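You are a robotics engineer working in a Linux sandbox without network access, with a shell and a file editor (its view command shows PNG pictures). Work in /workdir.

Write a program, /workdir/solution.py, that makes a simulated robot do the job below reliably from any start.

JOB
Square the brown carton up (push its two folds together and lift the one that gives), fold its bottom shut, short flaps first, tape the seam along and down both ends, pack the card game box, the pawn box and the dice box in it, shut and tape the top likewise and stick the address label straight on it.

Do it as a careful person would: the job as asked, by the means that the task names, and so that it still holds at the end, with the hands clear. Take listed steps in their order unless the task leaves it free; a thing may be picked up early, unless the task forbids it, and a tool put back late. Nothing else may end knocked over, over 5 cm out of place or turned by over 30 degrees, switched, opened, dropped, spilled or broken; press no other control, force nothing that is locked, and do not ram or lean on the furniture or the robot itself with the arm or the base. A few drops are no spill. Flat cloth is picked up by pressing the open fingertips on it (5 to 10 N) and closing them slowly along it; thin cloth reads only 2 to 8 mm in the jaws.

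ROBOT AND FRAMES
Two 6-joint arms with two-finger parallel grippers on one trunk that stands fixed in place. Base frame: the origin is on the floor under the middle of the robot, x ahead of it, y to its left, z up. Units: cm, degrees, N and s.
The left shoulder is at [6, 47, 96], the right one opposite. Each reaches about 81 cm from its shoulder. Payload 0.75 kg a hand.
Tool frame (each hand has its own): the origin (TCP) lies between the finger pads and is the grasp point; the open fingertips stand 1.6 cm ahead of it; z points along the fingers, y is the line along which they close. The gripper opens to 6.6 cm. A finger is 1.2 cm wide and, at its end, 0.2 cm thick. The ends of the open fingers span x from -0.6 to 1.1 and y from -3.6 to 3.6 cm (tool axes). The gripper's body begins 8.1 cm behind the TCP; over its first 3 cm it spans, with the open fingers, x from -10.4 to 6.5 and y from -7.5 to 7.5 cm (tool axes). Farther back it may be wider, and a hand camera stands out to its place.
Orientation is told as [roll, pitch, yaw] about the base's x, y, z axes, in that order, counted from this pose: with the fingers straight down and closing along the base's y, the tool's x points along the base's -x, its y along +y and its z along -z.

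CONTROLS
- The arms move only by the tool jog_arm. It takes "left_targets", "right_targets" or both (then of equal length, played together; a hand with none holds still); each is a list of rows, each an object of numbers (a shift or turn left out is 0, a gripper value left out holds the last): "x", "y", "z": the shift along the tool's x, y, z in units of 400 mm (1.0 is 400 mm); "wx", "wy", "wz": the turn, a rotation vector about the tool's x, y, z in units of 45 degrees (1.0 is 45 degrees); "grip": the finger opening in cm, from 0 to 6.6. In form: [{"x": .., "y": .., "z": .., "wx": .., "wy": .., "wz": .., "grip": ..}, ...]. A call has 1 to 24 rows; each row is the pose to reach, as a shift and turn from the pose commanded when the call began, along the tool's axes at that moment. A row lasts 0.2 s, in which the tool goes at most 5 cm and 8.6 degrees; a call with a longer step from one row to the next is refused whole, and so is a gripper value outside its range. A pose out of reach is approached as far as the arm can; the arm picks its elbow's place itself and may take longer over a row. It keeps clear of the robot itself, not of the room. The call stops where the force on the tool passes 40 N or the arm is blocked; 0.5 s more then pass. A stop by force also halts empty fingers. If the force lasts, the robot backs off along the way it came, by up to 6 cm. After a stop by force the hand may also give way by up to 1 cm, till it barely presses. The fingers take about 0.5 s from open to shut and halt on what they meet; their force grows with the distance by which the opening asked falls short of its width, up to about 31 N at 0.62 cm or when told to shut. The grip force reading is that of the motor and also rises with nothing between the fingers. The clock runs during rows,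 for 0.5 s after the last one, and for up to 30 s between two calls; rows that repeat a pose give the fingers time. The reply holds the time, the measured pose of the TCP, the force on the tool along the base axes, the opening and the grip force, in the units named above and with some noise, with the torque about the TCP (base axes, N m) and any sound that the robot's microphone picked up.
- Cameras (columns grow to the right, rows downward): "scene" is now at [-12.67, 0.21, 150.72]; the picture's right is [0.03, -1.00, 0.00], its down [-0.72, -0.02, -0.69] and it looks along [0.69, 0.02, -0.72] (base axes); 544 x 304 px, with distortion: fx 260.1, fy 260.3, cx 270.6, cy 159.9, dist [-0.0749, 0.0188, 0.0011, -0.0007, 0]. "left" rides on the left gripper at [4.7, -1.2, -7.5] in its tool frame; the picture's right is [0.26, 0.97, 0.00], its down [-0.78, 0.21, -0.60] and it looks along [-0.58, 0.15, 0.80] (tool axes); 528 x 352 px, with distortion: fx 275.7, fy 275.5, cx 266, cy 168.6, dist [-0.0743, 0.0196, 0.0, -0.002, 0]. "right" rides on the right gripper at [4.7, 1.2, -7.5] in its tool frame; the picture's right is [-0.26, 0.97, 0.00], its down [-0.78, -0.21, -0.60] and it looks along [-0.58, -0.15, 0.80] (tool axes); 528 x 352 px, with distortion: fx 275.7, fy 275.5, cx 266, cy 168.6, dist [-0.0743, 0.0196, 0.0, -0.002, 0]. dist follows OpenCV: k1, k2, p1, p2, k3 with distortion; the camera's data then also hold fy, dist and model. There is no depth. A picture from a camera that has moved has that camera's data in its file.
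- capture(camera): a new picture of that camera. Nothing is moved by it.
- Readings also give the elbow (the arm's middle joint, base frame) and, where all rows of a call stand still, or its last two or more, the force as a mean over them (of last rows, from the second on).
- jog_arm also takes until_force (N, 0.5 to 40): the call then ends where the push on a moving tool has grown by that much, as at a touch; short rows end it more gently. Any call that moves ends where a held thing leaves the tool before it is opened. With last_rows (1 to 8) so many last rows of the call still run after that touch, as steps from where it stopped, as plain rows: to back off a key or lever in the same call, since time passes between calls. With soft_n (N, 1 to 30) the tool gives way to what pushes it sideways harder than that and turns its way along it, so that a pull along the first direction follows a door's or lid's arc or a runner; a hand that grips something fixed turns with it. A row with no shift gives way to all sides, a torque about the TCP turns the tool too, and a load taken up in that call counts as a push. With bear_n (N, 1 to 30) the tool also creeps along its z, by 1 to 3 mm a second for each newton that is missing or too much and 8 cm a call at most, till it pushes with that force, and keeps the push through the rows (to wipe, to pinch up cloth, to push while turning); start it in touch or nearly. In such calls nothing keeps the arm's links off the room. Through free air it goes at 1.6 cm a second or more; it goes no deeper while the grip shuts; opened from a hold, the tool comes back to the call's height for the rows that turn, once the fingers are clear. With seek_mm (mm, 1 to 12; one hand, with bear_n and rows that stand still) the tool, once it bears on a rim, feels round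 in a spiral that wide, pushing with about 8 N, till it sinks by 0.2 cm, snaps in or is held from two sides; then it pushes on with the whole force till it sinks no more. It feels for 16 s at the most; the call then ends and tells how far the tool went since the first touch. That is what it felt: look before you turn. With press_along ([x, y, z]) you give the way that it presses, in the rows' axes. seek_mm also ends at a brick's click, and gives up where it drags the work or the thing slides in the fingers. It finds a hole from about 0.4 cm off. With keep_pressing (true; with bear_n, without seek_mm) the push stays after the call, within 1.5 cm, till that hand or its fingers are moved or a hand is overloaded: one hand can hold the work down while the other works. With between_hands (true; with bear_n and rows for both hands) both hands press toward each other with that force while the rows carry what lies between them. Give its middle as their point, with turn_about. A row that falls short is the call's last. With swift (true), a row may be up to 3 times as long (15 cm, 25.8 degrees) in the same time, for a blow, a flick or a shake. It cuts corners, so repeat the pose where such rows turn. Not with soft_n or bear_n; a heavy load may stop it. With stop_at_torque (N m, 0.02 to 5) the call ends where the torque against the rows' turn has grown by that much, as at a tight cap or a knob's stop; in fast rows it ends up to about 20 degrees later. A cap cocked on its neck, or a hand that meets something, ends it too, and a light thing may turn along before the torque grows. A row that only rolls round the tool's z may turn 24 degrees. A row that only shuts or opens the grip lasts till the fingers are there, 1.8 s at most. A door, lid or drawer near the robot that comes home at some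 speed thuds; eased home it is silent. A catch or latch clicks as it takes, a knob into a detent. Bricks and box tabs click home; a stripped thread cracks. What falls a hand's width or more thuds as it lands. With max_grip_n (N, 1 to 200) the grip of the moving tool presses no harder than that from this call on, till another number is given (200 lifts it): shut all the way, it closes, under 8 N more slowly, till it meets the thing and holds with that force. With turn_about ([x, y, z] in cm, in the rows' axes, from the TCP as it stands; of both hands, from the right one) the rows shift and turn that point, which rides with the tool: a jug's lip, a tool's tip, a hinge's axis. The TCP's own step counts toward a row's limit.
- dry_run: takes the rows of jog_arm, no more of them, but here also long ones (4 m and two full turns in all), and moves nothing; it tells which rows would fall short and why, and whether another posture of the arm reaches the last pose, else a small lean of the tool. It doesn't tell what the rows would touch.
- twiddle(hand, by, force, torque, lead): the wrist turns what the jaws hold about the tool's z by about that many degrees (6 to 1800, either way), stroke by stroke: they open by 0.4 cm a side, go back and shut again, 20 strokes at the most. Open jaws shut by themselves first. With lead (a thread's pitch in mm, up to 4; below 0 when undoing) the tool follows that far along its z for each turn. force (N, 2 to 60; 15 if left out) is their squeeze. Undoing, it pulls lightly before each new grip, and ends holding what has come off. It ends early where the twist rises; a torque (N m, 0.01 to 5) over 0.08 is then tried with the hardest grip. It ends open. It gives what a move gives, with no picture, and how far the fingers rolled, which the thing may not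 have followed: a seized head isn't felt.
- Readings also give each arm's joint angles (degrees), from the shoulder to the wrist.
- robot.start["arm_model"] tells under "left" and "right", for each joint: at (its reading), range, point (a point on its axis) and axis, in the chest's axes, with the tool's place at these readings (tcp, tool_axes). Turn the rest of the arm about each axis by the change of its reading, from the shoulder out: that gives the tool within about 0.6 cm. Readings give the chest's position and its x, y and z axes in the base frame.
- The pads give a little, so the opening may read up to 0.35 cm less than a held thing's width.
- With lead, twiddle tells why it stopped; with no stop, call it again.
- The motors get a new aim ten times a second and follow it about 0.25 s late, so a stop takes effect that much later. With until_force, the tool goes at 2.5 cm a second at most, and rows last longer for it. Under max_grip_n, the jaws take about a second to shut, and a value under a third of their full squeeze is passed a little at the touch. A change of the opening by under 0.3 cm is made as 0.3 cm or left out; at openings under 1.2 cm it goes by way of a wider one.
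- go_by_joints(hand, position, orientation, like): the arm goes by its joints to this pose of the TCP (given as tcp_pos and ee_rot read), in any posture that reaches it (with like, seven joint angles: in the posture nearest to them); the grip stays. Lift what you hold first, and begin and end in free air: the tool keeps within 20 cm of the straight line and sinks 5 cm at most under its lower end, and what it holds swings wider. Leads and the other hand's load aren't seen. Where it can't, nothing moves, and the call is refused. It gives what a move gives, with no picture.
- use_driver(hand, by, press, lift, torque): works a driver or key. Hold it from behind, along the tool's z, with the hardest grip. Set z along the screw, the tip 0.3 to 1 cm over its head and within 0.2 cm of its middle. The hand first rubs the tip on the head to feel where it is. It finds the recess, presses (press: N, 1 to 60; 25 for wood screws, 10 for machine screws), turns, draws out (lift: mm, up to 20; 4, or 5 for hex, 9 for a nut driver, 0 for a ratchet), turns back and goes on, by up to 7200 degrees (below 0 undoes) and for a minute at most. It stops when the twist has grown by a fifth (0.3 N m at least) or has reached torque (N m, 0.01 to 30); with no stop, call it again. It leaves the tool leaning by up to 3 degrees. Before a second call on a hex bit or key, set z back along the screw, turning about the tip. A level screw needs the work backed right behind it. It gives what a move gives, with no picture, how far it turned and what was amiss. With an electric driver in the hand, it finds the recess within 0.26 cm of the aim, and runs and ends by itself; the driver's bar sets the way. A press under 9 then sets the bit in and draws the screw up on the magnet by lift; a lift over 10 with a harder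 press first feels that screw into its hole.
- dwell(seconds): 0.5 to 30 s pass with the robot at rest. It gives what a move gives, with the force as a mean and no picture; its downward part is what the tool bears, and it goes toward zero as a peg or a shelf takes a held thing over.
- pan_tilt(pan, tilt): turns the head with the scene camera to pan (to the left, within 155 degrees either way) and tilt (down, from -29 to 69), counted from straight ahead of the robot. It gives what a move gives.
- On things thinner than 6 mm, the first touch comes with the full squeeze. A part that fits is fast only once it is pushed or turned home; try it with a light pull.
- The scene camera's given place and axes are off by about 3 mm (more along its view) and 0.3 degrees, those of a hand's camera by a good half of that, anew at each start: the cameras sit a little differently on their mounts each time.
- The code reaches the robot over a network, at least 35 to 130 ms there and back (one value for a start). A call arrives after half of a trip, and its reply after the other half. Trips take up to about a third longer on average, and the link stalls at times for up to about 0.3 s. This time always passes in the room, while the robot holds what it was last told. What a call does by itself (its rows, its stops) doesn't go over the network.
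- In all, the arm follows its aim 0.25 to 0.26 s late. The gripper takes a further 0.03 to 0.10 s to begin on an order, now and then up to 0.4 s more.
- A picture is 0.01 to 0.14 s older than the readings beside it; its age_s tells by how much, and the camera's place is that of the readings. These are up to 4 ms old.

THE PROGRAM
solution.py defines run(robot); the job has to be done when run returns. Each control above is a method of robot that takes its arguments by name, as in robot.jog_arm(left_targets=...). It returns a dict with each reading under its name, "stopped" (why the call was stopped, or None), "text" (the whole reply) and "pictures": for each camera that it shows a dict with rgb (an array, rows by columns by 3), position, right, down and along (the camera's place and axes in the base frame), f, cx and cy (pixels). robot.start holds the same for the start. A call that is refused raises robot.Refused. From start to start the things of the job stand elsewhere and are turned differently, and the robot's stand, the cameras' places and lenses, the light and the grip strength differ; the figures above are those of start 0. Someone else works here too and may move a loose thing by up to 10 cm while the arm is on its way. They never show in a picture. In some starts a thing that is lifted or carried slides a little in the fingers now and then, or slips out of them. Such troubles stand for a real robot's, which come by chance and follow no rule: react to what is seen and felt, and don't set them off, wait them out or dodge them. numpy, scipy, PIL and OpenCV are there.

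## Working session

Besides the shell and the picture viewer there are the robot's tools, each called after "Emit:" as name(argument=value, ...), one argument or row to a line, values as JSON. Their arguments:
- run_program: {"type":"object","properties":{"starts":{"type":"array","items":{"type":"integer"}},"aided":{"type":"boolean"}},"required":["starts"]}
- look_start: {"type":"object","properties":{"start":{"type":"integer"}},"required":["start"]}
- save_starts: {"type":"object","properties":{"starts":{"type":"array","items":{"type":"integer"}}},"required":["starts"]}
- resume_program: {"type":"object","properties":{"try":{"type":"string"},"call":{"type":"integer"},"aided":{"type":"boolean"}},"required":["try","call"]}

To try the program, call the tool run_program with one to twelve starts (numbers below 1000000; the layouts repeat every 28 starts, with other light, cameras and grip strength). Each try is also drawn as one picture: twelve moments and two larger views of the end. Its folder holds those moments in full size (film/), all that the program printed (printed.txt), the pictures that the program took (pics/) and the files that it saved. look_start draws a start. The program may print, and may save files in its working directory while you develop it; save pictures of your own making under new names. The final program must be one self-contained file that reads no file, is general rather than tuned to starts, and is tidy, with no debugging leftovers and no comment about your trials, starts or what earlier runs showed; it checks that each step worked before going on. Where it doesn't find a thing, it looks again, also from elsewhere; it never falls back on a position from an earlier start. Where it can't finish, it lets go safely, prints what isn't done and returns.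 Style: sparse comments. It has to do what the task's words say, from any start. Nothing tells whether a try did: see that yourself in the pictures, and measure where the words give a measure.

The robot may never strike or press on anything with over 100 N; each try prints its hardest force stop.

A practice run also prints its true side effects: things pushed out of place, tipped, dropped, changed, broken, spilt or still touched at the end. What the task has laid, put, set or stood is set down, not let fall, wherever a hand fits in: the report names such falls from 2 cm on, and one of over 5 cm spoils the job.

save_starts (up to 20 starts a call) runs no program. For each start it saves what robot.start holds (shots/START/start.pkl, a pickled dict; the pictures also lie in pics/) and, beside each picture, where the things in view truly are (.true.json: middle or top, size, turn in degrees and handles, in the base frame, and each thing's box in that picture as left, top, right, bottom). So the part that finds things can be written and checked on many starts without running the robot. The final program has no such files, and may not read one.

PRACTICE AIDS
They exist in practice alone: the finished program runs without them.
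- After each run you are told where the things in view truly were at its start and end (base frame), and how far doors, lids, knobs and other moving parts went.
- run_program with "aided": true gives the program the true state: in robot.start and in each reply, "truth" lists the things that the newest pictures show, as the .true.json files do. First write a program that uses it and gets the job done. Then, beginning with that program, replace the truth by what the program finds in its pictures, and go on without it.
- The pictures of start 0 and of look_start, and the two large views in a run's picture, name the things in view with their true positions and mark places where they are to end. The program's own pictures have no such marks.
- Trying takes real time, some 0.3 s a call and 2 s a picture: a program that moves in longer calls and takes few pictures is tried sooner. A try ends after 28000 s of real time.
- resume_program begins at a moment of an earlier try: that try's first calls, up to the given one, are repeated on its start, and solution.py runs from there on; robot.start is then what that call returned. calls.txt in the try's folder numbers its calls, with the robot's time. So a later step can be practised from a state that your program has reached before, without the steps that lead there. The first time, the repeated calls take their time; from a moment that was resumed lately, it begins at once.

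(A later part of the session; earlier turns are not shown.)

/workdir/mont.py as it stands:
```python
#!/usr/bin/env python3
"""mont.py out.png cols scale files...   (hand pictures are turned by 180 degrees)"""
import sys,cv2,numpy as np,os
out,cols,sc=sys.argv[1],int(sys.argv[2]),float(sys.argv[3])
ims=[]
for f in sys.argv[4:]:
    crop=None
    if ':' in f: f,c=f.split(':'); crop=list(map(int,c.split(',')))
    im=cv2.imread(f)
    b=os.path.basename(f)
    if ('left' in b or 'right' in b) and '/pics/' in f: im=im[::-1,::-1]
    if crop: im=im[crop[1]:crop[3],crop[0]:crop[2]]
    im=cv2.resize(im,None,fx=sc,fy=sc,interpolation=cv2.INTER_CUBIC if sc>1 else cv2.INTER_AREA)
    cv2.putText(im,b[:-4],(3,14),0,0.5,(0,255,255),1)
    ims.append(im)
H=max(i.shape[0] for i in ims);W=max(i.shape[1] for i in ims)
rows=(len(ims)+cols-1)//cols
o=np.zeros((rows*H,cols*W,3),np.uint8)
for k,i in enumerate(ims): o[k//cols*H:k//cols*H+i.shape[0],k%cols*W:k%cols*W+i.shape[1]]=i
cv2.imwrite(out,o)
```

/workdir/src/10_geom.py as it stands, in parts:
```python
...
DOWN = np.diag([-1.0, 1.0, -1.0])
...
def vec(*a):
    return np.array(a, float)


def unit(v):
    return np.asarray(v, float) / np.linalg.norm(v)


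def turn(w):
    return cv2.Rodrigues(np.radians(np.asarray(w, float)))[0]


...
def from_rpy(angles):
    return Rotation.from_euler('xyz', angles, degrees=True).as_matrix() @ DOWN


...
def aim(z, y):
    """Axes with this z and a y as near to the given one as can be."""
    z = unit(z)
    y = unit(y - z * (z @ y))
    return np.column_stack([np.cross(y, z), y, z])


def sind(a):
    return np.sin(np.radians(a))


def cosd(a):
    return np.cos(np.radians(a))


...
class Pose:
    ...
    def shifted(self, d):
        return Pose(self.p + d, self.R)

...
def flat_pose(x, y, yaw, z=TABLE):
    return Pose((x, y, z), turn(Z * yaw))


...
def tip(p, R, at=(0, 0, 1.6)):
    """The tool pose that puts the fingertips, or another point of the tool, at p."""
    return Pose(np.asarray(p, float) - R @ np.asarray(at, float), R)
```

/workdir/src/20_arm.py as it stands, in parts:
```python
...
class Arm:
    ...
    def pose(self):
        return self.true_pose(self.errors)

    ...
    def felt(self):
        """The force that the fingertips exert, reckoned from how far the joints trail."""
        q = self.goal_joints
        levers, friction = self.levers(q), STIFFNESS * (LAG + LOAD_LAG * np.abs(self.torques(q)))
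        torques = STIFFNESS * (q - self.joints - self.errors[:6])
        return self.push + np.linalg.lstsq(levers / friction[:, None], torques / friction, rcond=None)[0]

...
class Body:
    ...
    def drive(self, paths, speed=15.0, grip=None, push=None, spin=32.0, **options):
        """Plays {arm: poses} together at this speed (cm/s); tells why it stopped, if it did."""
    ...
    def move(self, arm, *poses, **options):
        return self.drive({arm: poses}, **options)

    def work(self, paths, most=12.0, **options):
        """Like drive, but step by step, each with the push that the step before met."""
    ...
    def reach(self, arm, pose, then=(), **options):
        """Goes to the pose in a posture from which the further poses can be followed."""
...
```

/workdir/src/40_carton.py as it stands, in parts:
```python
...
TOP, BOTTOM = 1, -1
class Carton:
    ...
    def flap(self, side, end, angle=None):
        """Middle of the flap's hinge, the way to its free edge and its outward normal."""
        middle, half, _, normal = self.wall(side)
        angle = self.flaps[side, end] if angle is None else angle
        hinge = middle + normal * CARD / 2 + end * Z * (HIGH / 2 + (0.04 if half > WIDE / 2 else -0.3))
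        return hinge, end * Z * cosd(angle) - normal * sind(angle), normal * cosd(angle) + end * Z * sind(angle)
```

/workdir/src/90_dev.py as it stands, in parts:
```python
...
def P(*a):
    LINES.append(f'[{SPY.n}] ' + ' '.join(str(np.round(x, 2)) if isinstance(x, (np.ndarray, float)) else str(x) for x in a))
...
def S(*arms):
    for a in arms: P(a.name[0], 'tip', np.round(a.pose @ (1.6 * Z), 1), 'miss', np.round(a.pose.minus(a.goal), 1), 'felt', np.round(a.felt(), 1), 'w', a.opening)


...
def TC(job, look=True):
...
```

Emit:
resume_program(
  try="021_start0",
  call=45,
  aided=true,
)

```text
start 0: the program ran to its end; ended at 124 s after 44 calls; force stops 1, the hardest at 40 N; side effects: swap carton back bottom is still touched; swap carton left bottom is still touched; picture: runs/027_start0/film.png
truly, at the start (base frame, cm): card game box middle [38.0, 9.3, 77.0], turned -94.0 degrees; brown carton inside top [42.0, -8.8, 84.2], turned -97.0 degrees; pawn box middle [53.7, 5.5, 77.4], turned -16.0 degrees; dice box middle [33.9, 17.3, 76.9], turned -115.0 degrees; address label middle [60.5, 16.8, 83.4], turned -97.0 degrees; brown carton front bottom flap middle [37.4, -8.3, 76.1], turned to 0.0 degrees (shut 90.0, open 0.0); brown carton left bottom flap middle [38.1, -5.3, 76.7], turned to 0.0 degrees (shut 90.0, open 0.0); brown carton back bottom flap middle [35.6, -24.2, 77.0], turned to 0.0 degrees (shut 90.0, open 0.0); brown carton left wall middle [46.8, -6.3, 76.7], turned to 2.0 degrees (shut 90.0, open 0.0); brown carton back wall middle [44.6, -25.2, 77.0], turned to 178.0 degrees (shut 90.0, open 0.0); packing board middle [47.5, -17.5, 75.4], turned -97.0 degrees; label feeder middle [63.1, 16.5, 79.6], turned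 -97.0 degrees; brown carton left top flap middle [55.5, -7.3, 76.7], turned to 0.0 degrees (shut 90.0, open 0.0); brown carton front top flap middle [55.5, -10.4, 76.1], turned to 0.0 degrees (shut 90.0, open 0.0); brown carton back top flap middle [53.7, -26.2, 77.0], turned to 0.0 degrees (shut 90.0, open 0.0)
truly, at the end (base frame, cm): brown carton middle [52.6, -17.9, 89.5], turned 111.0 degrees; card game box middle [38.0, 9.3, 77.0], turned -94.0 degrees; brown carton inside top [45.7, -20.1, 95.4], turned 111.0 degrees; pawn box middle [54.8, 5.1, 77.4], turned -13.0 degrees; dice box middle [33.9, 17.3, 76.9], turned -115.0 degrees; address label middle [60.5, 16.8, 83.4], turned -97.0 degrees; brown carton back bottom flap middle [37.5, -19.8, 101.4], turned to -9.3 degrees (shut 90.0, open 0.0); brown carton right bottom flap middle [42.4, -10.0, 98.4], turned to 32.7 degrees (shut 90.0, open 0.0); brown carton back wall middle [36.7, -20.7, 92.3], turned to 100.2 degrees (shut 90.0, open 0.0); brown carton left bottom flap middle [49.4, -26.6, 99.4], turned to 32.6 degrees (shut 90.0, open 0.0); brown carton right wall middle [40.7, -8.9, 90.2], turned to 79.8 degrees (shut 90.0, open 0.0); brown carton left wall middle [48.6, -29.8, 91.7], turned to 79.8 degrees (shut 90.0, open 0.0); brown carton front bottom flap middle [54.2, -16.7, 98.4], turned to -3.9 degrees (shut 90.0, open 0.0); brown carton back top flap middle [34.9, -22.0, 83.5], turned to -7.5 degrees (shut 90.0, open 0.0); brown carton left top flap middle [47.2, -30.8, 83.1], turned to 1.2 degrees (shut 90.0, open 0.0); brown carton right top flap middle [39.4, -9.9, 81.6], turned to -0.4 degrees (shut 90.0, open 0.0)
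truly, parts that move: brown carton front bottom flap turns from 90 (shut) to 0 (open) degrees: 0 at the start, -7.1 to 0.8 on the way, -3.9 at the end; brown carton left bottom flap turns from 90 (shut) to 0 (open) degrees: 0 at the start, 0 to 42.2 on the way, 32.6 at the end; brown carton back bottom flap turns from 90 (shut) to 0 (open) degrees: 0 at the start, -16.2 to 1.6 on the way, -9.3 at the end; brown carton left wall turns from 90 (shut) to 0 (open) degrees: 2 at the start, 2 to 83.2 on the way, 79.8 at the end; brown carton back wall turns from 90 (shut) to 0 (open) degrees: 178 at the start, 96.8 to 178 on the way, 100.2 at the end; brown carton left top flap turns from 90 (shut) to 0 (open) degrees: 0 at the start, 0 to 1.2 on the way, 1.2 at the end; brown carton front top flap turns from 90 (shut) to 0 (open) degrees: 0 at the start, 0 to 0.7 on the way, 0.7 at the end; brown carton back top flap turns from 90 (shut) to 0 (open) degrees: 0 at the start, -19.2 to 0 on the way, -7.5 at the end
```

```bash
cd /workdir && ./lg; ./see 4 0.85 12
```

```text
runs/027_start0
[46]   C [ 46.7 -17.7  84.2] yaw 83.8 z [ 0.99 -0.11 -0.  ] th 83.1 bottom l=-0 r=0 b=0 top l=-0 r=0 b=0
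[51] r tip [ 36.3 -16.2  92.1] miss [ 0.  -0.1  0.1  0.1  0.2 -0.2] felt [-0.9 -0.7 -0. ] w 0.25
[53] r tip [ 36.3 -17.1 101.9] miss [ 0.1  0.4  0.1 -0.   0.  -0.1] felt [0.6 0.8 3.3] w 0.24
[54]   C [ 43.7 -14.7  91.1] yaw -75.1 z [-0.05 -0.01 -1.  ] th 83.2 bottom l=-0 r=0 f=1 b=-2 top l=-0 r=0 b=0
[55] r tip [ 36.1 -16.9  99.5] miss [ 0.1  0.2 -0.  -0.2  0.1 -0. ] felt [ 0.6 -0.  -0.3] w 0.24
[58]   C [ 43.9 -14.6  89. ] yaw -75.5 z [ 0. -0. -1.] th 83.2 bottom l=-0 r=0 f=1 b=0 top l=-0 r=0 b=0
[62] l tip [ 33.1  -2.2 100.6] miss [ 0.3  0.   0.1  0.1  0.1 -0.1] felt [ 0.2 -1.   1.1] w 2.39
[62] r tip [ 39.8 -28.9 100.8] miss [-0.2  0.   0.2 -0.  -0.1  0.1] felt [ 1.6  1.  -0.4] w 2.44
[62] left q [ 58.4  15.4  86.6  14.   41.2 -27.4]
[62] right q [   7.1    5.3  100.    39.5   84.3 -107.6]
[63]   C [ 43.9 -14.6  89. ] yaw -75.5 z [ 0. -0. -1.] th 83.2 bottom l=-0 r=0 f=1 b=0 top l=-0 r=0 b=0
[64] l tip [ 33.5  -4.1 100.4] miss [ 0.3 -0.1  0.1  0.   0.2 -0.3] felt [-2.4  4.2  4.6] w 2.39
[64] r tip [ 39.3 -26.8 100.8] miss [ 0.1  0.2 -0.1  0.   0.1  0.1] felt [ 0.9  0.2 -0.9] w 2.44
[65]   C [ 43.9 -14.4  89.1] yaw -75.4 z [ 0.  0. -1.] th 82.3 bottom l=0 r=0 f=1 b=0 top l=-0 r=0 b=0
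[66] l tip [ 33.8  -5.2 101.2] miss [-0.  -0.1  0.5  0.   0.3  0.5] felt [-2.   2.9  6.5] w 2.39
[66] r tip [ 39.2 -26.1 100.6] miss [-0.1  0.1 -0.8  0.2 -0.4 -0.1] felt [-0.3  1.4 -2. ] w 2.44
[67]   C [ 43.9 -14.4  89.1] yaw -75.4 z [ 0.  0. -1.] th 82.2 bottom l=5 r=7 f=1 b=0 top l=-0 r=0 b=0
[68] l tip [ 34.1  -6.6 101.7] miss [-1.2 -0.3  0.3  0.1 -0.   1.2] felt [ 0.5 -2.2  0.6] w 2.39
[68] r tip [ 38.8 -24.9 100.4] miss [-0.   0.2 -0.6  0.1 -0.4 -0.1] felt [-0.2  3.7 -4.2] w 2.44
[69]   C [ 44.8 -14.6  89. ] yaw -70.4 z [ 0.  0. -1.] th 77.0 bottom l=10 r=12 f=-0 b=-2 top l=-0 r=0 b=-0
[70] l tip [ 34.3  -8.1 101.2] miss [-1.5 -0.7 -0.  -0.  -0.4  1.2] felt [ 0.9 -2.4 -3.4] w 2.39
[70] r tip [ 38.2 -23.4  99.9] miss [-0.   0.2 -0.2 -0.2  0.1 -0.1] felt [-1.3  2.3 -2.9] w 2.44
[71]   C [ 44.9 -14.6  89.1] yaw -69.6 z [ 0.  0. -1.] th 76.2 bottom l=11 r=23 f=-1 b=-4 top l=-0 r=0 b=-0
[72] l tip [34.6 -9.3 99.8] miss [-0.8 -0.5  0.1 -0.1 -0.1  0.8] felt [ 0.5 -1.1 -3.2] w 2.52
[72] r tip [ 38.1 -22.3  99. ] miss [-0.1  0.3 -0.6  0.1 -0.3  0. ] felt [-0.8  4.  -4. ] w 2.44
[73]   C [ 45.3 -14.4  89. ] yaw -68.7 z [ 0.  0. -1.] th 75.5 bottom l=13 r=37 f=-1 b=-8 top l=-0 r=0 b=-2
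[74] l tip [ 35.5 -10.2  99. ] miss [-1.1 -0.5  0.7  0.4  0.2  1.4] felt [ 1.7 -5.1 -6.6] w 2.66
[74] r tip [ 38.3 -21.1  98. ] miss [ 0.6 -0.5 -0.8  0.5 -0.4  0.4] felt [-1.6  6.4 -9.2] w 2.44
[75]   C [ 45.9 -14.3  89. ] yaw -68.8 z [ 0.  0. -1.] th 76.5 bottom l=20 r=46 f=-2 b=-11 top l=-0 r=0 b=-4
[76] l tip [ 36.2 -11.   98.2] miss [-1.9 -1.   1.5  1.   0.2  2.2] felt [ 1.9 -8.  -9.7] w 2.73
[76] r tip [ 38.2 -19.9  96.8] miss [ 1.1 -1.5 -0.5  0.6  0.   0.8] felt [ -3.9   6.1 -12.7] w 2.46
[77]   C [ 46.3 -14.3  89. ] yaw -69.6 z [ 0. -0. -1.] th 78.6 bottom l=34 r=54 f=-5 b=-13 top l=-0 r=0 b=-6
[78] l tip [ 36.3 -11.3  97.8] miss [-2.9 -2.1  0.6  1.   0.2  3.6] felt [  4.4 -15.7 -19.1] w 2.81
[78] r tip [ 38.1 -19.5  96. ] miss [ 1.6 -3.1  0.1  0.6  0.1  1.8] felt [ -4.3   5.3 -14.7] w 2.48
[79]   C [ 46.4 -14.4  89. ] yaw -69.8 z [ 0.  0. -1.] th 79.1 bottom l=42 r=58 f=-7 b=-14 top l=-0 r=0 b=-6
[80] STOPPED jog_arm stopped in row 3 (left hand): the force on the tool passed its limit at 40 N (the readings are from after the stop); the commanded pose is now the measured one
[80] l tip [ 37.  -11.4  97. ] miss [0. 0. 0. 0. 0. 0.] felt [ 0. -0. -0.] w 3.93
[80] r tip [ 39.3 -19.2  95.7] miss [0. 0. 0. 0. 0. 0.] felt [-0. -0.  0.] w 2.42
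[81]   C [ 47.6 -13.9  88.9] yaw -69.2 z [ 0.02  0.01 -1.  ] th 80.6 bottom l=41 r=64 f=-5 b=-16 top l=1 r=-0 b=-19
[82] l tip [ 36.5 -11.3  97.3] miss [-2.5 -2.3  0.6  1.1  0.2  3. ] felt [-1.5 -0.  -3.1] w 3.08
[82] r tip [ 38.6 -19.4  96. ] miss [ 2.2 -3.7 -0.7  1.   0.1  1.8] felt [-5.6 -2.6 -4. ] w 2.53
[83]   C [ 46.9 -14.2  89. ] yaw -69.1 z [ 0.01  0.   -1.  ] th 80.3 bottom l=41 r=62 f=-6 b=-15 top l=1 r=-0 b=-12
[84] l tip [ 35.  -11.3  98.6] miss [-1.7 -1.  -0.2 -0.2 -0.3  2. ] felt [ 2.2 -3.5 -3.5] w 3.07
[84] r tip [ 37.9 -20.3  96.9] miss [ 0.1 -0.5 -0.7  0.3 -0.1  0.3] felt [-1. -0. -0.] w 2.46
[85]   C [ 45.3 -14.9  89.4] yaw -64.8 z [-0.03 -0.02 -1.  ] th 79.9 bottom l=40 r=50 f=-6 b=-9 top l=1 r=-0 b=-8
[86] l tip [ 35.3  -9.5 100.1] miss [-1.  -0.7  0.6  0.4  0.1  1.5] felt [ 2.  -5.2 -2.6] w 3.07
[86] r tip [ 37.9 -21.6  99. ] miss [ 0.3 -0.3 -0.  -0.  -0.   0.4] felt [ 1.   1.  -1.8] w 2.45
[87]   C [ 44.8 -16.9  90.4] yaw -68.0 z [-0.13 -0.08 -0.99] th 79.8 bottom l=38 r=33 f=-5 b=-9 top l=1 r=-0 b=-8
[88] l tip [ 34.7  -7.4 101.5] miss [-1.1 -0.6  0.6  0.4  0.3  1.5] felt [ 0.9 -3.1 -2.6] w 3.07
[88] r tip [ 38.3 -23.5 100.3] miss [ 0.1 -0.7 -0.2 -0.1 -0.1  0.3] felt [-1.2 -0.7  0.7] w 2.44
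[89]   C [ 45.1 -19.2  90.9] yaw -69.3 z [-0.15 -0.12 -0.98] th 79.8 bottom l=33 r=33 f=-4 b=-9 top l=1 r=-0 b=-8
[89] real time 132.06
```

View /workdir/tmp/m.png

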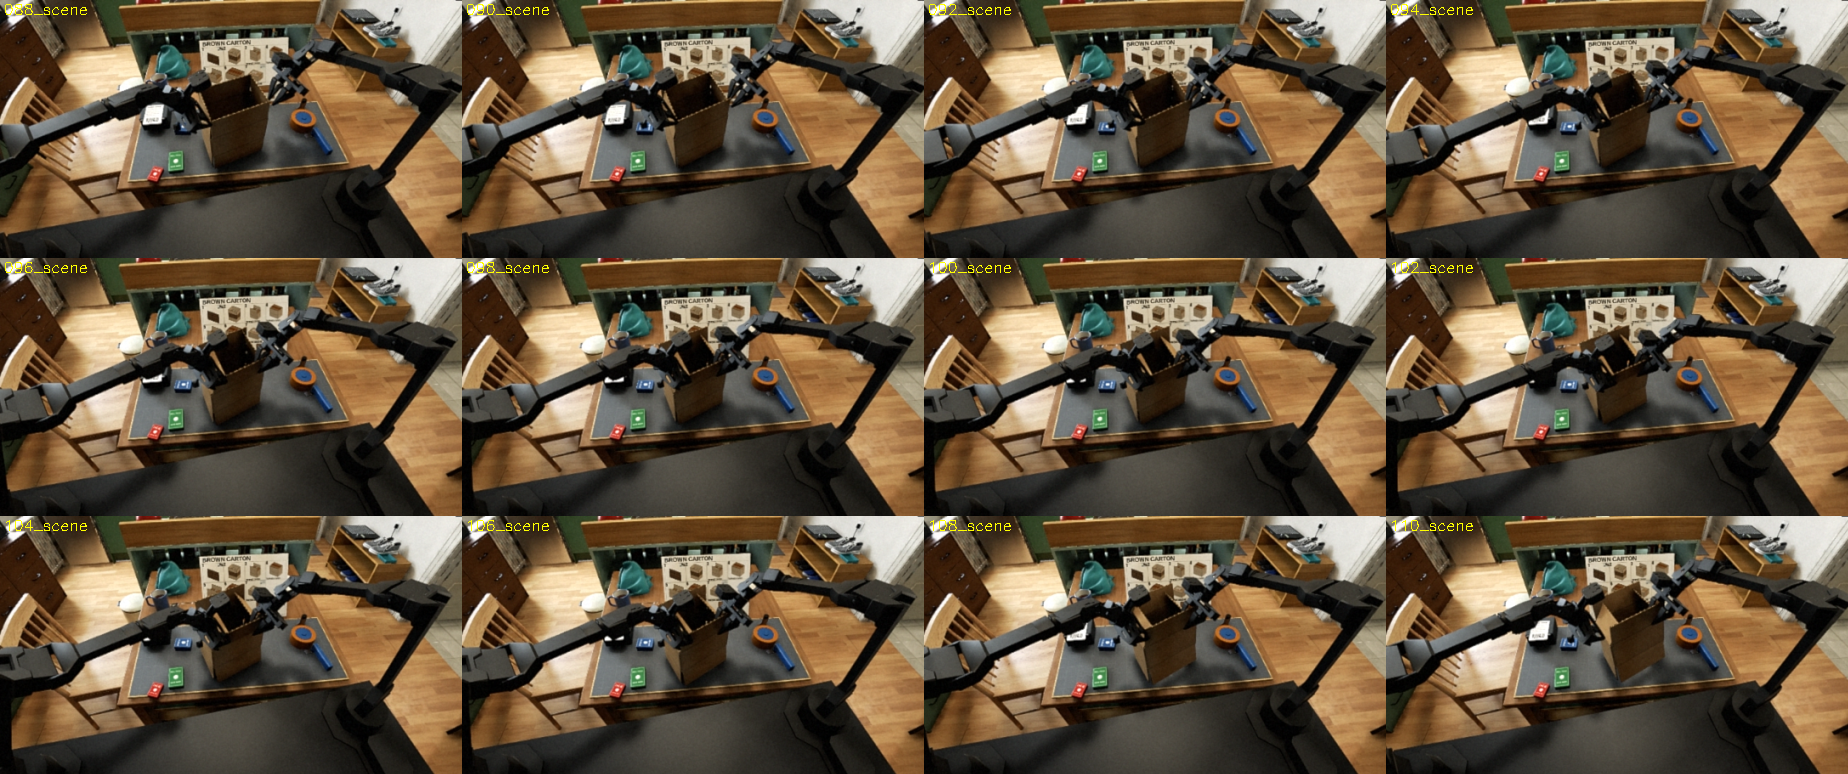

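```bash
cd /workdir
cp exp/b.py exp/stand.py; cat > exp/b.py <<'E'
def experiment(j):
    L, R = j.left, j.right
    C = flat_pose(46.4 + .39, -9.3 + .15, j.board.yaw)
    rad = unit(vec(37, -50, 0)); tan = np.cross(Z, rad)
    pin = C @ tip((0, -18, 1.1), DOWN)
    j.drive({R: [pin.shifted(6 * Z)]}, grip=5)
    j.drive({R: [pin]}, speed=5, push={R: -22 * Z}); S(R)
    for pitch, w, at in ((50, 2.4, (-6, 3, 0.9)), (80, 2.4, (-8, 8, 0.85))):
        p = C @ vec(*at); Rt = aim(rad * cosd(pitch) - Z * sind(pitch), tan)
        def l(s, up=0): return tip(p + tan * s + (up + 0.55 * cosd(pitch)) * Z, Rt)
        j.reach(L, l(-3, 3), grip=w)
        j.move(L, l(0, 3), speed=3); P('free'); S(L); P(L.force)
        j.move(L, l(-3, 3), speed=3); S(L); P(L.force)
        for f in (8, 16):
            j.move(L, l(-3), speed=3, push={L: -f * Z}); P('pressed', f); S(L); P(L.force)
            j.move(L, l(4), speed=3, push={L: -f * Z}); S(L); P(L.force)
            j.move(L, l(-3), speed=3, push={L: -f * Z}); S(L); P(L.force)
        j.move(L, l(-3, 3), speed=3)
    TC(j)
E
./mk exp/b.py 007_start0 14
```

```text
ok time 51
right [27. 12. 92. -4. 50. 31.] [ 40.  34. 100.   0.  68.  82.]
left [ 45.   8.  60. -23.  12.  -3.] [ 62.  53. 101.  -1.  60.  76.]
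```

Emit:
resume_program(
  try="007_start0",
  call=14,
  aided=true,
)

```text
start 0: the program ran to its end; ended at 70 s after 23 calls; force stops 1, the hardest at 42 N; side effects: swap carton back is still touched; picture: runs/028_start0/film.png
truly, at the start (base frame, cm): card game box middle [38.0, 9.3, 77.0], turned -94.0 degrees; brown carton inside top [42.0, -8.8, 84.2], turned -97.0 degrees; pawn box middle [53.7, 5.5, 77.4], turned -16.0 degrees; dice box middle [33.9, 17.3, 76.9], turned -115.0 degrees; address label middle [60.5, 16.8, 83.4], turned -97.0 degrees; brown carton front bottom flap middle [37.4, -8.3, 76.1], turned to 0.0 degrees (shut 90.0, open 0.0); brown carton left bottom flap middle [38.1, -5.3, 76.7], turned to 0.0 degrees (shut 90.0, open 0.0); brown carton back bottom flap middle [35.6, -24.2, 77.0], turned to 0.0 degrees (shut 90.0, open 0.0); brown carton left wall middle [46.8, -6.3, 76.7], turned to 2.0 degrees (shut 90.0, open 0.0); brown carton back wall middle [44.6, -25.2, 77.0], turned to 178.0 degrees (shut 90.0, open 0.0); packing board middle [47.5, -17.5, 75.4], turned -97.0 degrees; label feeder middle [63.1, 16.5, 79.6], turned -97.0 degrees; brown carton left top flap middle [55.5, -7.3, 76.7], turned to 0.0 degrees (shut 90.0, open 0.0); brown carton front top flap middle [55.5, -10.4, 76.1], turned to 0.0 degrees (shut 90.0, open 0.0); brown carton back top flap middle [53.7, -26.2, 77.0], turned to 0.0 degrees (shut 90.0, open 0.0)
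truly, at the end (base frame, cm): brown carton middle [48.4, -8.8, 76.1], turned -97.0 degrees; card game box middle [38.0, 9.3, 77.0], turned -94.0 degrees; brown carton inside top [44.0, -8.2, 84.2], turned -97.0 degrees; pawn box middle [54.1, 5.9, 77.4], turned -16.0 degrees; dice box middle [33.9, 17.3, 76.9], turned -115.0 degrees; address label middle [60.5, 16.8, 83.4], turned -97.0 degrees; brown carton back wall middle [46.6, -24.6, 77.0], turned to 178.0 degrees (shut 90.0, open 0.0); brown carton left bottom flap middle [40.1, -4.7, 76.7], turned to 0.4 degrees (shut 90.0, open 0.0); brown carton front bottom flap middle [39.4, -7.7, 76.1], turned to -0.0 degrees (shut 90.0, open 0.0); brown carton back bottom flap middle [37.5, -23.6, 77.0], turned to 0.0 degrees (shut 90.0, open 0.0); packing board middle [47.5, -17.5, 75.4], turned -97.0 degrees; brown carton back top flap middle [55.6, -25.7, 77.0], turned to 0.0 degrees (shut 90.0, open 0.0); brown carton left wall middle [48.8, -5.8, 76.7], turned to 2.0 degrees (shut 90.0, open 0.0); blue tape gun middle [43.3, -48.8, 78.8], turned 3.0 degrees; brown carton left top flap middle [57.5, -6.8, 76.7], turned to 0.0 degrees (shut 90.0, open 0.0); brown carton front top flap middle [57.5, -9.8, 76.1], turned to 0.0 degrees (shut 90.0, open 0.0)
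truly, parts that move: brown carton front bottom flap turns from 90 (shut) to 0 (open) degrees: 0 at the start, 0 to 0 on the way, -0 at the end; brown carton left bottom flap turns from 90 (shut) to 0 (open) degrees: 0 at the start, 0 to 0.5 on the way, 0.4 at the end; brown carton back bottom flap turns from 90 (shut) to 0 (open) degrees: 0 at the start, 0 to 0 on the way, 0 at the end; brown carton left wall turns from 90 (shut) to 0 (open) degrees: 2 at the start, 2 to 2 on the way, 2 at the end; brown carton back wall turns from 90 (shut) to 0 (open) degrees: 178 at the start, 178 to 178 on the way, 178 at the end; brown carton left top flap turns from 90 (shut) to 0 (open) degrees: 0 at the start, 0 to 0 on the way, 0 at the end; brown carton front top flap turns from 90 (shut) to 0 (open) degrees: 0 at the start, 0 to 0 on the way, 0 at the end; brown carton back top flap turns from 90 (shut) to 0 (open) degrees: 0 at the start, 0 to 0 on the way, 0 at the end
```

```bash
cd /workdir && ./lg
```

```text
runs/028_start0
[16] STOPPED jog_arm stopped in row 9 (right hand): the force on the tool passed its limit at 42 N (the readings are from after the stop); the commanded pose is now the measured one
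[16] r tip [ 43.9 -27.7  77. ] miss [0. 0. 0. 0. 0. 0.] felt [-0. -0. -0.] w 4.98
[18] free
[18] l tip [41.3 -5.4 79.6] miss [ 0.2  0.5  0.1  0.1  0.1 -0.6] felt [-4.1  5.7  9.7] w 2.44
[18] [ 4.  -7.8 -3.1]
[19] l tip [38.7 -7.3 79.5] miss [ 0.7  0.5 -0.3 -0.1 -0.  -0.7] felt [-3.2  5.6 12.3] w 2.44
[19] [-2.3  6.4  1.4]
[20] pressed 8
[20] l tip [38.8 -7.4 77.5] miss [ 0.   0.4 -0.1  0.1 -0.1  0.3] felt [-0.1  0.5  0.4] w 2.44
[20] [-6.5 12.3 21.4]
[21] l tip [43.4 -4.  77.5] miss [-0.3  0.4 -0.9 -0.9 -0.9  0.4] felt [  8.9  -8.5 -17.8] w 2.48
[21] [-1.  -3.1  6.7]
[22] l tip [42.  -5.6 77.5] miss [-0.5 -0.   3.2  3.2  1.6  0.3] felt [-10.9   7.8   6.8] w 2.38
[22] [ 2.1  8.8 17.2]
[23] pressed 16
[23] l tip [42.  -5.6 77.5] miss [-0.3  0.2  3.3  3.2  1.7  0.3] felt [-8.3  3.7 -3.9] w 2.37
[23] [ 4.6  2.7 22.1]
[24] l tip [41.6 -5.2 77.5] miss [-0.3  0.8 -2.5 -2.7 -2.1  0.3] felt [ 11.8  -7.  -25.7] w 2.46
[24] [-2.8 -6.9 15.3]
[25] l tip [41.7 -5.4 77.4] miss [0.5 0.4 3.1 2.9 1.9 0.3] felt [-2.9 -4.9 -8.3] w 2.37
[25] [-4.6 16.6 28.5]
[28] free
[28] l tip [39.9 -0.2 79.3] miss [ 0.1  0.4 -0.3  0.2  0.1 -0.5] felt [-0.4  0.1  0.1] w 2.44
[28] [ 4.5 -6.6 -2. ]
[29] l tip [37.4 -2.1 79.1] miss [ 0.5  0.5 -0.1  0.1  0.  -0.7] felt [ 1.4 -2.2 -3.6] w 2.44
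[29] [-4.7  6.5  0.6]
[30] pressed 8
[30] l tip [37.4 -1.9 76.8] miss [ 0.4  0.3 -0.   0.1  0.2 -0. ] felt [  2.6  -4.4 -14.1] w 2.44
[30] [-5.9 10.2 22.8]
[31] l tip [42.   1.1 76.9] miss [-0.4  0.5 -1.7 -0.9 -1.   0. ] felt [  3.7  -1.2 -15.6] w 2.39
[31] [-6.2  4.5  9.8]
[32] l tip [40.  -0.4 76.8] miss [ 0.6 -0.3  2.3  2.7  1.7  0. ] felt [ -1.4  -7.  -15.3] w 2.34
[32] [-1.6 11.3 17.9]
[33] pressed 16
[33] l tip [40.  -0.4 76.9] miss [ 0.7 -0.3  2.3  2.7  1.7  0. ] felt [ -0.1  -8.8 -27. ] w 2.35
[33] [-0.4 10.3 23.4]
[34] l tip [40.  -0.3 76.9] miss [-0.3  0.9 -2.7 -2.9 -2.4  0. ] felt [  7.1   0.6 -22. ] w 2.32
[34] [-9.5  0.6 18.7]
[35] l tip [40.  -0.3 76.8] miss [ 0.6 -0.3  1.2  2.6  1.7 -0. ] felt [ -2.   -5.5 -19.5] w 2.44
[35] [-0.1 11.8 24.1]
[37]   C [ 47.9 -16.5  76.5] yaw 83.2 z [ 0.99 -0.12 -0.  ] th 2.0 bottom l=0 f=-0 b=0 top l=0 f=0 b=0
[37] real time 120.91
```

```bash
cd /workdir
python3 mont.py tmp/m.png 3 4 $(for n in 088 090 092 094 096 098; do echo runs/027_start0/pics/${n}_scene.png:205,50,355,200; done); ls runs/027_start0/pics | grep png | tr '\n' ' '
```

```text
061_scene.png 062_scene.png 072_scene.png 077_scene.png 084_scene.png 086_scene.png 088_scene.png 090_scene.png 092_scene.png 094_scene.png 096_scene.png 098_scene.png 100_scene.png 102_scene.png 104_scene.png 106_scene.png 108_scene.png 110_scene.png 
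```

View /workdir/tmp/m.png

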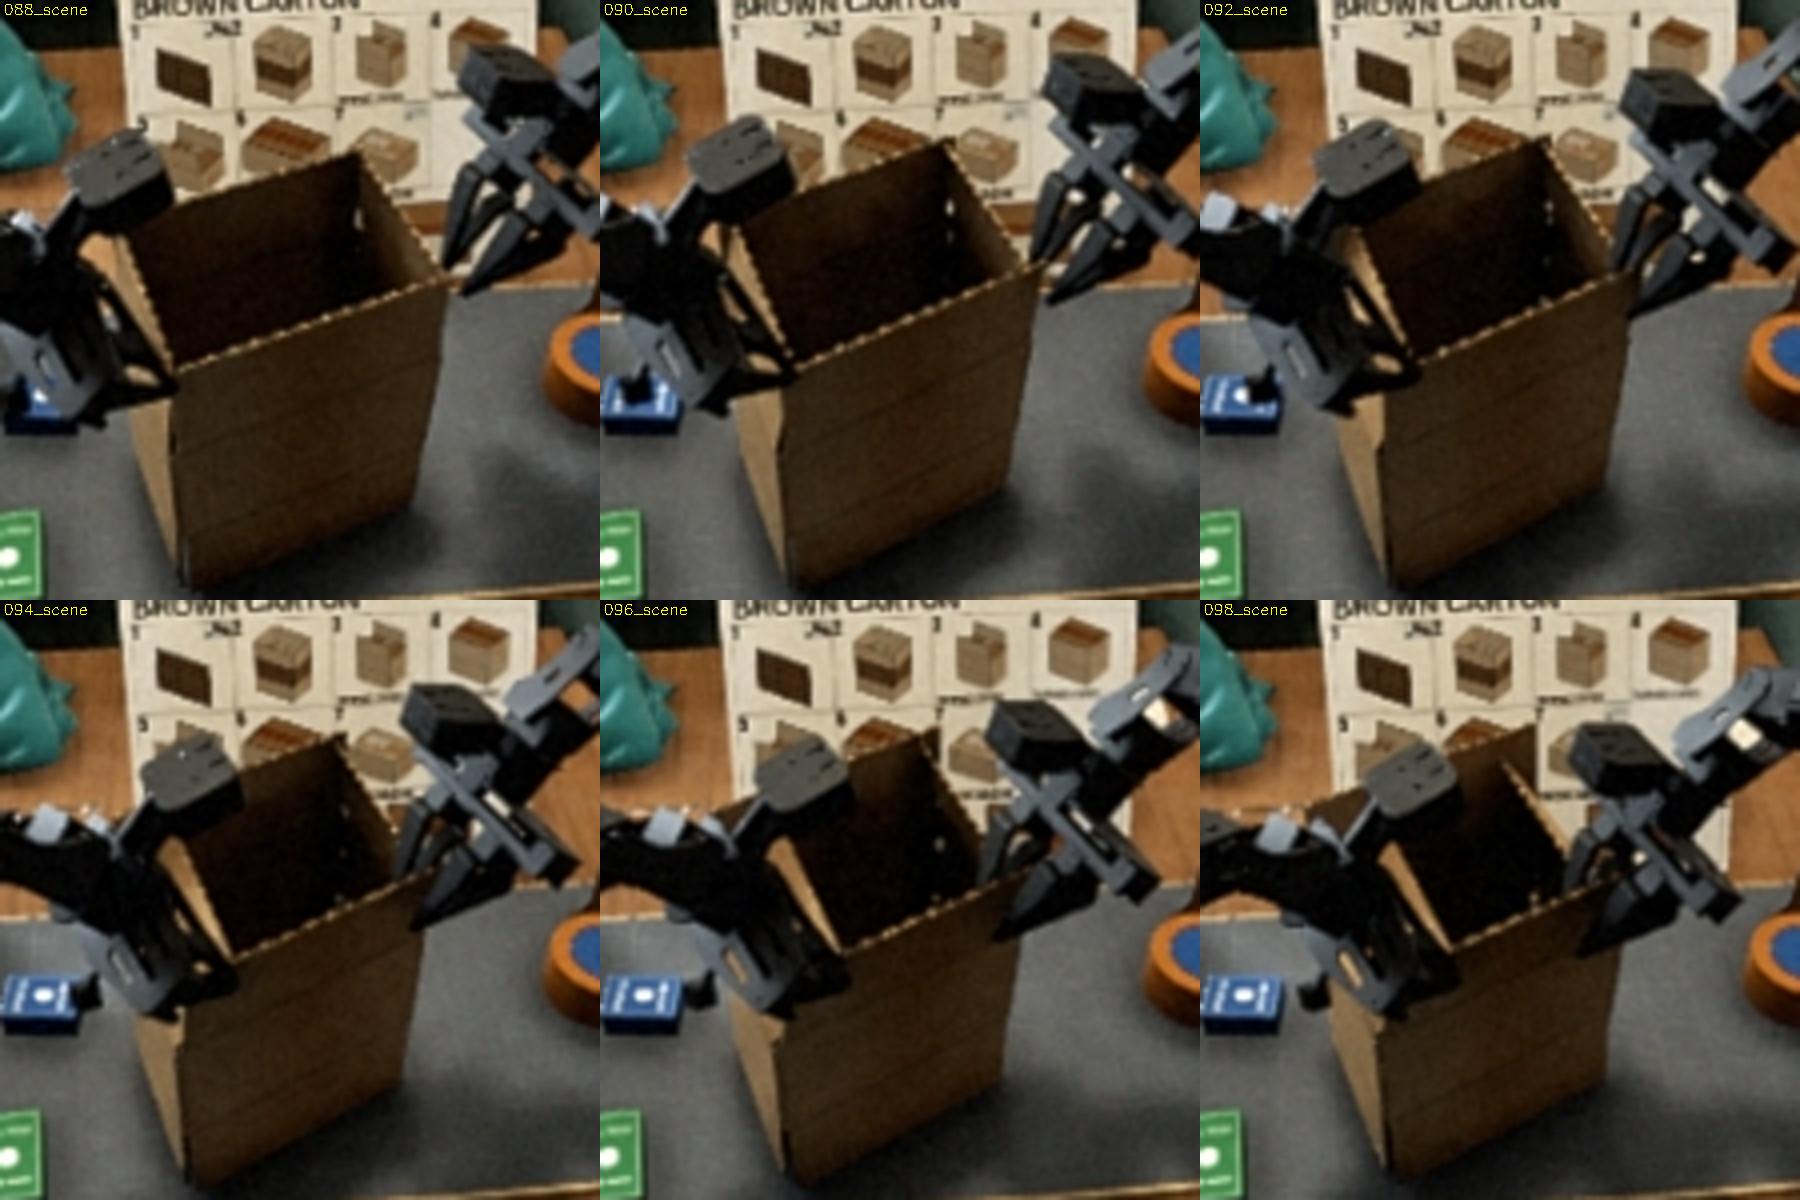

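```bash
cd /workdir && cat > exp/b.py <<'E'
def experiment(j):
    L, R = j.left, j.right
    C = flat_pose(46.4 + .39, -9.3 + .15, j.board.yaw)
    rad = unit(vec(35, -48, 0)); tan = np.cross(Z, rad)
    pin = C @ tip((0, -12, 1.15), from_rpy((25, 0, 0)) @ turn(Z * 90))
    j.drive({R: [pin.shifted(6 * Z)]}, grip=5)
    j.drive({R: [pin]}, speed=5, push={R: -14 * Z}); S(R); P(R.force)
    for pitch, roll in ((65, 0), (65, 90), (65, 170), (65, -90), (88, 0)):
        p = C @ vec(-8.5, 6.5, 0.9); Rt = aim(rad * cosd(pitch) - Z * sind(pitch), tan) @ turn(Z * roll)
        def l(s, up=0): return tip(p + tan * s + (up + 0.55 * cosd(pitch)) * Z, Rt)
        j.reach(L, l(0, 3), grip=1.3)
        j.move(L, l(0), speed=3, push={L: -7 * Z}); P('pitch', pitch, 'roll', roll, L.force)
        for s in (2.5, -2.5):
            j.move(L, l(s), speed=3, push={L: -7 * Z}); P(s, 'at', (L.pose @ (1.6 * Z) - p) @ tan, (L.pose @ (1.6 * Z))[2], L.force)
        j.move(L, l(0), speed=3, push={L: -7 * Z})
        j.move(L, l(0, 3), speed=5)
        TC(j, False)
E
./mk exp/b.py 007_start0 14
```

```text
ok time 62
right [23. 12. 91. -2. 38. 89.] [ 40.  34. 104.  36.  67.  99.]
left [  44.    8.   40.   -8.   31. -170.] [ 61.  63. 100.   2.  79.  99.]
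```

Emit:
resume_program(
  try="007_start0",
  call=14,
  aided=true,
)

```text
start 0: the program ran to its end; ended at 84 s after 33 calls; force stops 1, the hardest at 45 N; side effects: swap carton back is still touched; picture: runs/029_start0/film.png
truly, at the start (base frame, cm): card game box middle [38.0, 9.3, 77.0], turned -94.0 degrees; brown carton inside top [42.0, -8.8, 84.2], turned -97.0 degrees; pawn box middle [53.7, 5.5, 77.4], turned -16.0 degrees; dice box middle [33.9, 17.3, 76.9], turned -115.0 degrees; address label middle [60.5, 16.8, 83.4], turned -97.0 degrees; brown carton front bottom flap middle [37.4, -8.3, 76.1], turned to 0.0 degrees (shut 90.0, open 0.0); brown carton left bottom flap middle [38.1, -5.3, 76.7], turned to 0.0 degrees (shut 90.0, open 0.0); brown carton back bottom flap middle [35.6, -24.2, 77.0], turned to 0.0 degrees (shut 90.0, open 0.0); brown carton left wall middle [46.8, -6.3, 76.7], turned to 2.0 degrees (shut 90.0, open 0.0); brown carton back wall middle [44.6, -25.2, 77.0], turned to 178.0 degrees (shut 90.0, open 0.0); packing board middle [47.5, -17.5, 75.4], turned -97.0 degrees; label feeder middle [63.1, 16.5, 79.6], turned -97.0 degrees; brown carton left top flap middle [55.5, -7.3, 76.7], turned to 0.0 degrees (shut 90.0, open 0.0); brown carton front top flap middle [55.5, -10.4, 76.1], turned to 0.0 degrees (shut 90.0, open 0.0); brown carton back top flap middle [53.7, -26.2, 77.0], turned to 0.0 degrees (shut 90.0, open 0.0)
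truly, at the end (base frame, cm): brown carton middle [47.5, -9.9, 76.1], turned -93.0 degrees; card game box middle [38.0, 9.3, 77.0], turned -94.0 degrees; brown carton inside top [43.0, -9.7, 84.2], turned -93.0 degrees; pawn box middle [53.7, 5.5, 77.4], turned -15.0 degrees; dice box middle [33.9, 17.3, 76.9], turned -115.0 degrees; address label middle [60.5, 16.8, 83.4], turned -97.0 degrees; brown carton back wall middle [46.6, -25.9, 77.0], turned to 178.0 degrees (shut 90.0, open 0.0); packing board middle [47.5, -17.5, 75.4], turned -97.0 degrees; brown carton left bottom flap middle [38.9, -6.4, 76.7], turned to 0.4 degrees (shut 90.0, open 0.0); brown carton back bottom flap middle [37.5, -25.4, 77.0], turned to 0.0 degrees (shut 90.0, open 0.0); brown carton front bottom flap middle [38.4, -9.4, 76.1], turned to -0.0 degrees (shut 90.0, open 0.0); brown carton left wall middle [47.7, -6.9, 76.7], turned to 2.0 degrees (shut 90.0, open 0.0); brown carton back top flap middle [55.7, -26.4, 77.0], turned to 0.0 degrees (shut 90.0, open 0.0); brown carton front top flap middle [56.6, -10.4, 76.1], turned to 0.0 degrees (shut 90.0, open 0.0); brown carton left top flap middle [56.4, -7.4, 76.7], turned to 0.0 degrees (shut 90.0, open 0.0); blue tape gun middle [43.3, -48.8, 78.8], turned 3.0 degrees
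truly, parts that move: brown carton front bottom flap turns from 90 (shut) to 0 (open) degrees: 0 at the start, 0 to 0 on the way, -0 at the end; brown carton left bottom flap turns from 90 (shut) to 0 (open) degrees: 0 at the start, 0 to 0.4 on the way, 0.4 at the end; brown carton back bottom flap turns from 90 (shut) to 0 (open) degrees: 0 at the start, 0 to 0 on the way, 0 at the end; brown carton left wall turns from 90 (shut) to 0 (open) degrees: 2 at the start, 2 to 2 on the way, 2 at the end; brown carton back wall turns from 90 (shut) to 0 (open) degrees: 178 at the start, 178 to 178 on the way, 178 at the end; brown carton left top flap turns from 90 (shut) to 0 (open) degrees: 0 at the start, 0 to 0 on the way, 0 at the end; brown carton front top flap turns from 90 (shut) to 0 (open) degrees: 0 at the start, 0 to 0 on the way, 0 at the end; brown carton back top flap turns from 90 (shut) to 0 (open) degrees: 0 at the start, 0 to 0 on the way, 0 at the end
```

```bash
cd /workdir && ./lg | cut -c1-150
```

```text
runs/029_start0
[16] r tip [ 45.  -21.7  77.2] miss [-0.4  0.3  1.  -0.4 -0.6  0.1] felt [  4.2   3.9 -17.4] w 4.9
[16] [-12.9  -8.1  29.9]
[18] STOPPED jog_arm stopped in row 5 (right hand): the force on the tool passed its limit at 45 N (the readings are from after the stop); the command
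[18] pitch 65 roll 0 [0.3 0.6 2.5]
[19] 2.5 at 2.18 77.12 [-1.8  3.   1.7]
[20] -2.5 at -1.48 77.15 [-0.9  6.8  3.7]
[22]   C [ 46.3 -16.8  76.5] yaw 82.6 z [ 0.99 -0.13  0.  ] th 2.0 bottom l=0 f=-0 b=0 top l=0 f=0 b=0
[24] pitch 65 roll 90 [0.6 0.4 2.6]
[25] 2.5 at 1.84 77.06 [-0.6 -0.3  2.5]
[26] -2.5 at -2.07 77.11 [-3.   5.3  2.8]
[28]   C [ 46.4 -16.9  76.5] yaw 83.1 z [ 0.99 -0.12 -0.  ] th 2.0 bottom l=0 f=-0 b=0 top l=0 f=0 b=0
[30] pitch 65 roll 170 [-1.9  0.7  4.3]
[31] 2.5 at 1.92 76.87 [-1.7  0.3  2.5]
[32] -2.5 at -2.43 76.94 [-3.   5.8  1. ]
[34]   C [ 46.4 -16.8  76.5] yaw 83.4 z [ 0.99 -0.12 -0.  ] th 2.0 bottom l=0 f=-0 b=0 top l=0 f=0 b=0
[37] pitch 65 roll -90 [-4.5  7.  18.4]
[38] 2.5 at 1.07 77.05 [-1.1 -2.6  8.8]
[39] -2.5 at 0.01 77.05 [ 1.8  5.6 12.5]
[41]   C [ 47.1 -17.2  76.5] yaw 84.6 z [ 1.   -0.09 -0.  ] th 2.0 bottom l=0 f=-0 b=0 top l=0 f=0 b=0
[43] pitch 88 roll 0 [-7.3 12.2 18.3]
[44] 2.5 at 0.94 76.72 [-5.8  5.8  6.6]
[45] -2.5 at -0.59 76.71 [-2.2 10.  10.8]
[47]   C [ 47.4 -17.7  76.5] yaw 86.9 z [ 1.   -0.05 -0.  ] th 2.0 bottom l=0 f=-0 b=0 top l=0 f=0 b=0
[47] real time 153.79
```

```bash
cd /workdir && cat > exp/b.py <<'E'
def experiment(j):
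    L, R = j.left, j.right
    j.move(R, R.goal.shifted(vec(0, -15, 5)))
    for pitch, roll in ((45, 170), (45, 90), (8, 0), (45, 0)):
        c = j.planned = TC(j)
        def at(arm, a, off=0.0, r=6.5, up=0):
            s = arm.side
            h, d, n = c.flap('right' if s > 0 else 'left', BOTTOM, a)
            Rt = turn(Z * (c.pose.yaw + 90)) @ aim(vec(0, -s * cosd(pitch), -sind(pitch)), X * s) @ turn(Z * roll * s)
            return tip(c.pose @ (h + d * r + n * (0.5 + off)) + up * Z, Rt)
        def both(*angles, **k): return {a: [at(a, x, **k) for x in angles] for a in (L, R)}
        for a in (R, L): j.reach(a, at(a, 0, 6, up=2), grip=0.5)
        j.drive(both(0, off=1)); P('pitch', pitch, 'roll', roll)
        for a in (10, 18):
            j.drive(both(a), speed=3); S(L, R); TC(j)
        j.drive(both(0, off=1), speed=3)
        j.drive(both(0, off=6, up=2))
E
./mk exp/b.py 027_start0 58
```

```text
FAST JOINT 93 left [  1.  -1.  -3. -15.   5.  15.] [ 42.  12. 109. -72. -37.  54.]
FAST JOINT 93 left [  1.  -0.  -4. -18.   2.  18.] [ 42.  11. 106. -87. -33.  69.]
FAST JOINT 93 left [  1.   1.  -4. -18.  -2.  18.] [  43.   10.  102. -106.  -31.   87.]
FAST JOINT 93 left [  1.   2.  -5. -16.  -4.  15.] [  44.   11.   98. -124.  -33.  106.]
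ok time 53
right [  -7.   -3.   70.  -10.   85. -126.] [ 46.  31.  91.  77. 107. 166.]
left [  39.   10.   69. -158.  -44.  -38.] [ 52.  28. 112. -55. -31. 142.]
```

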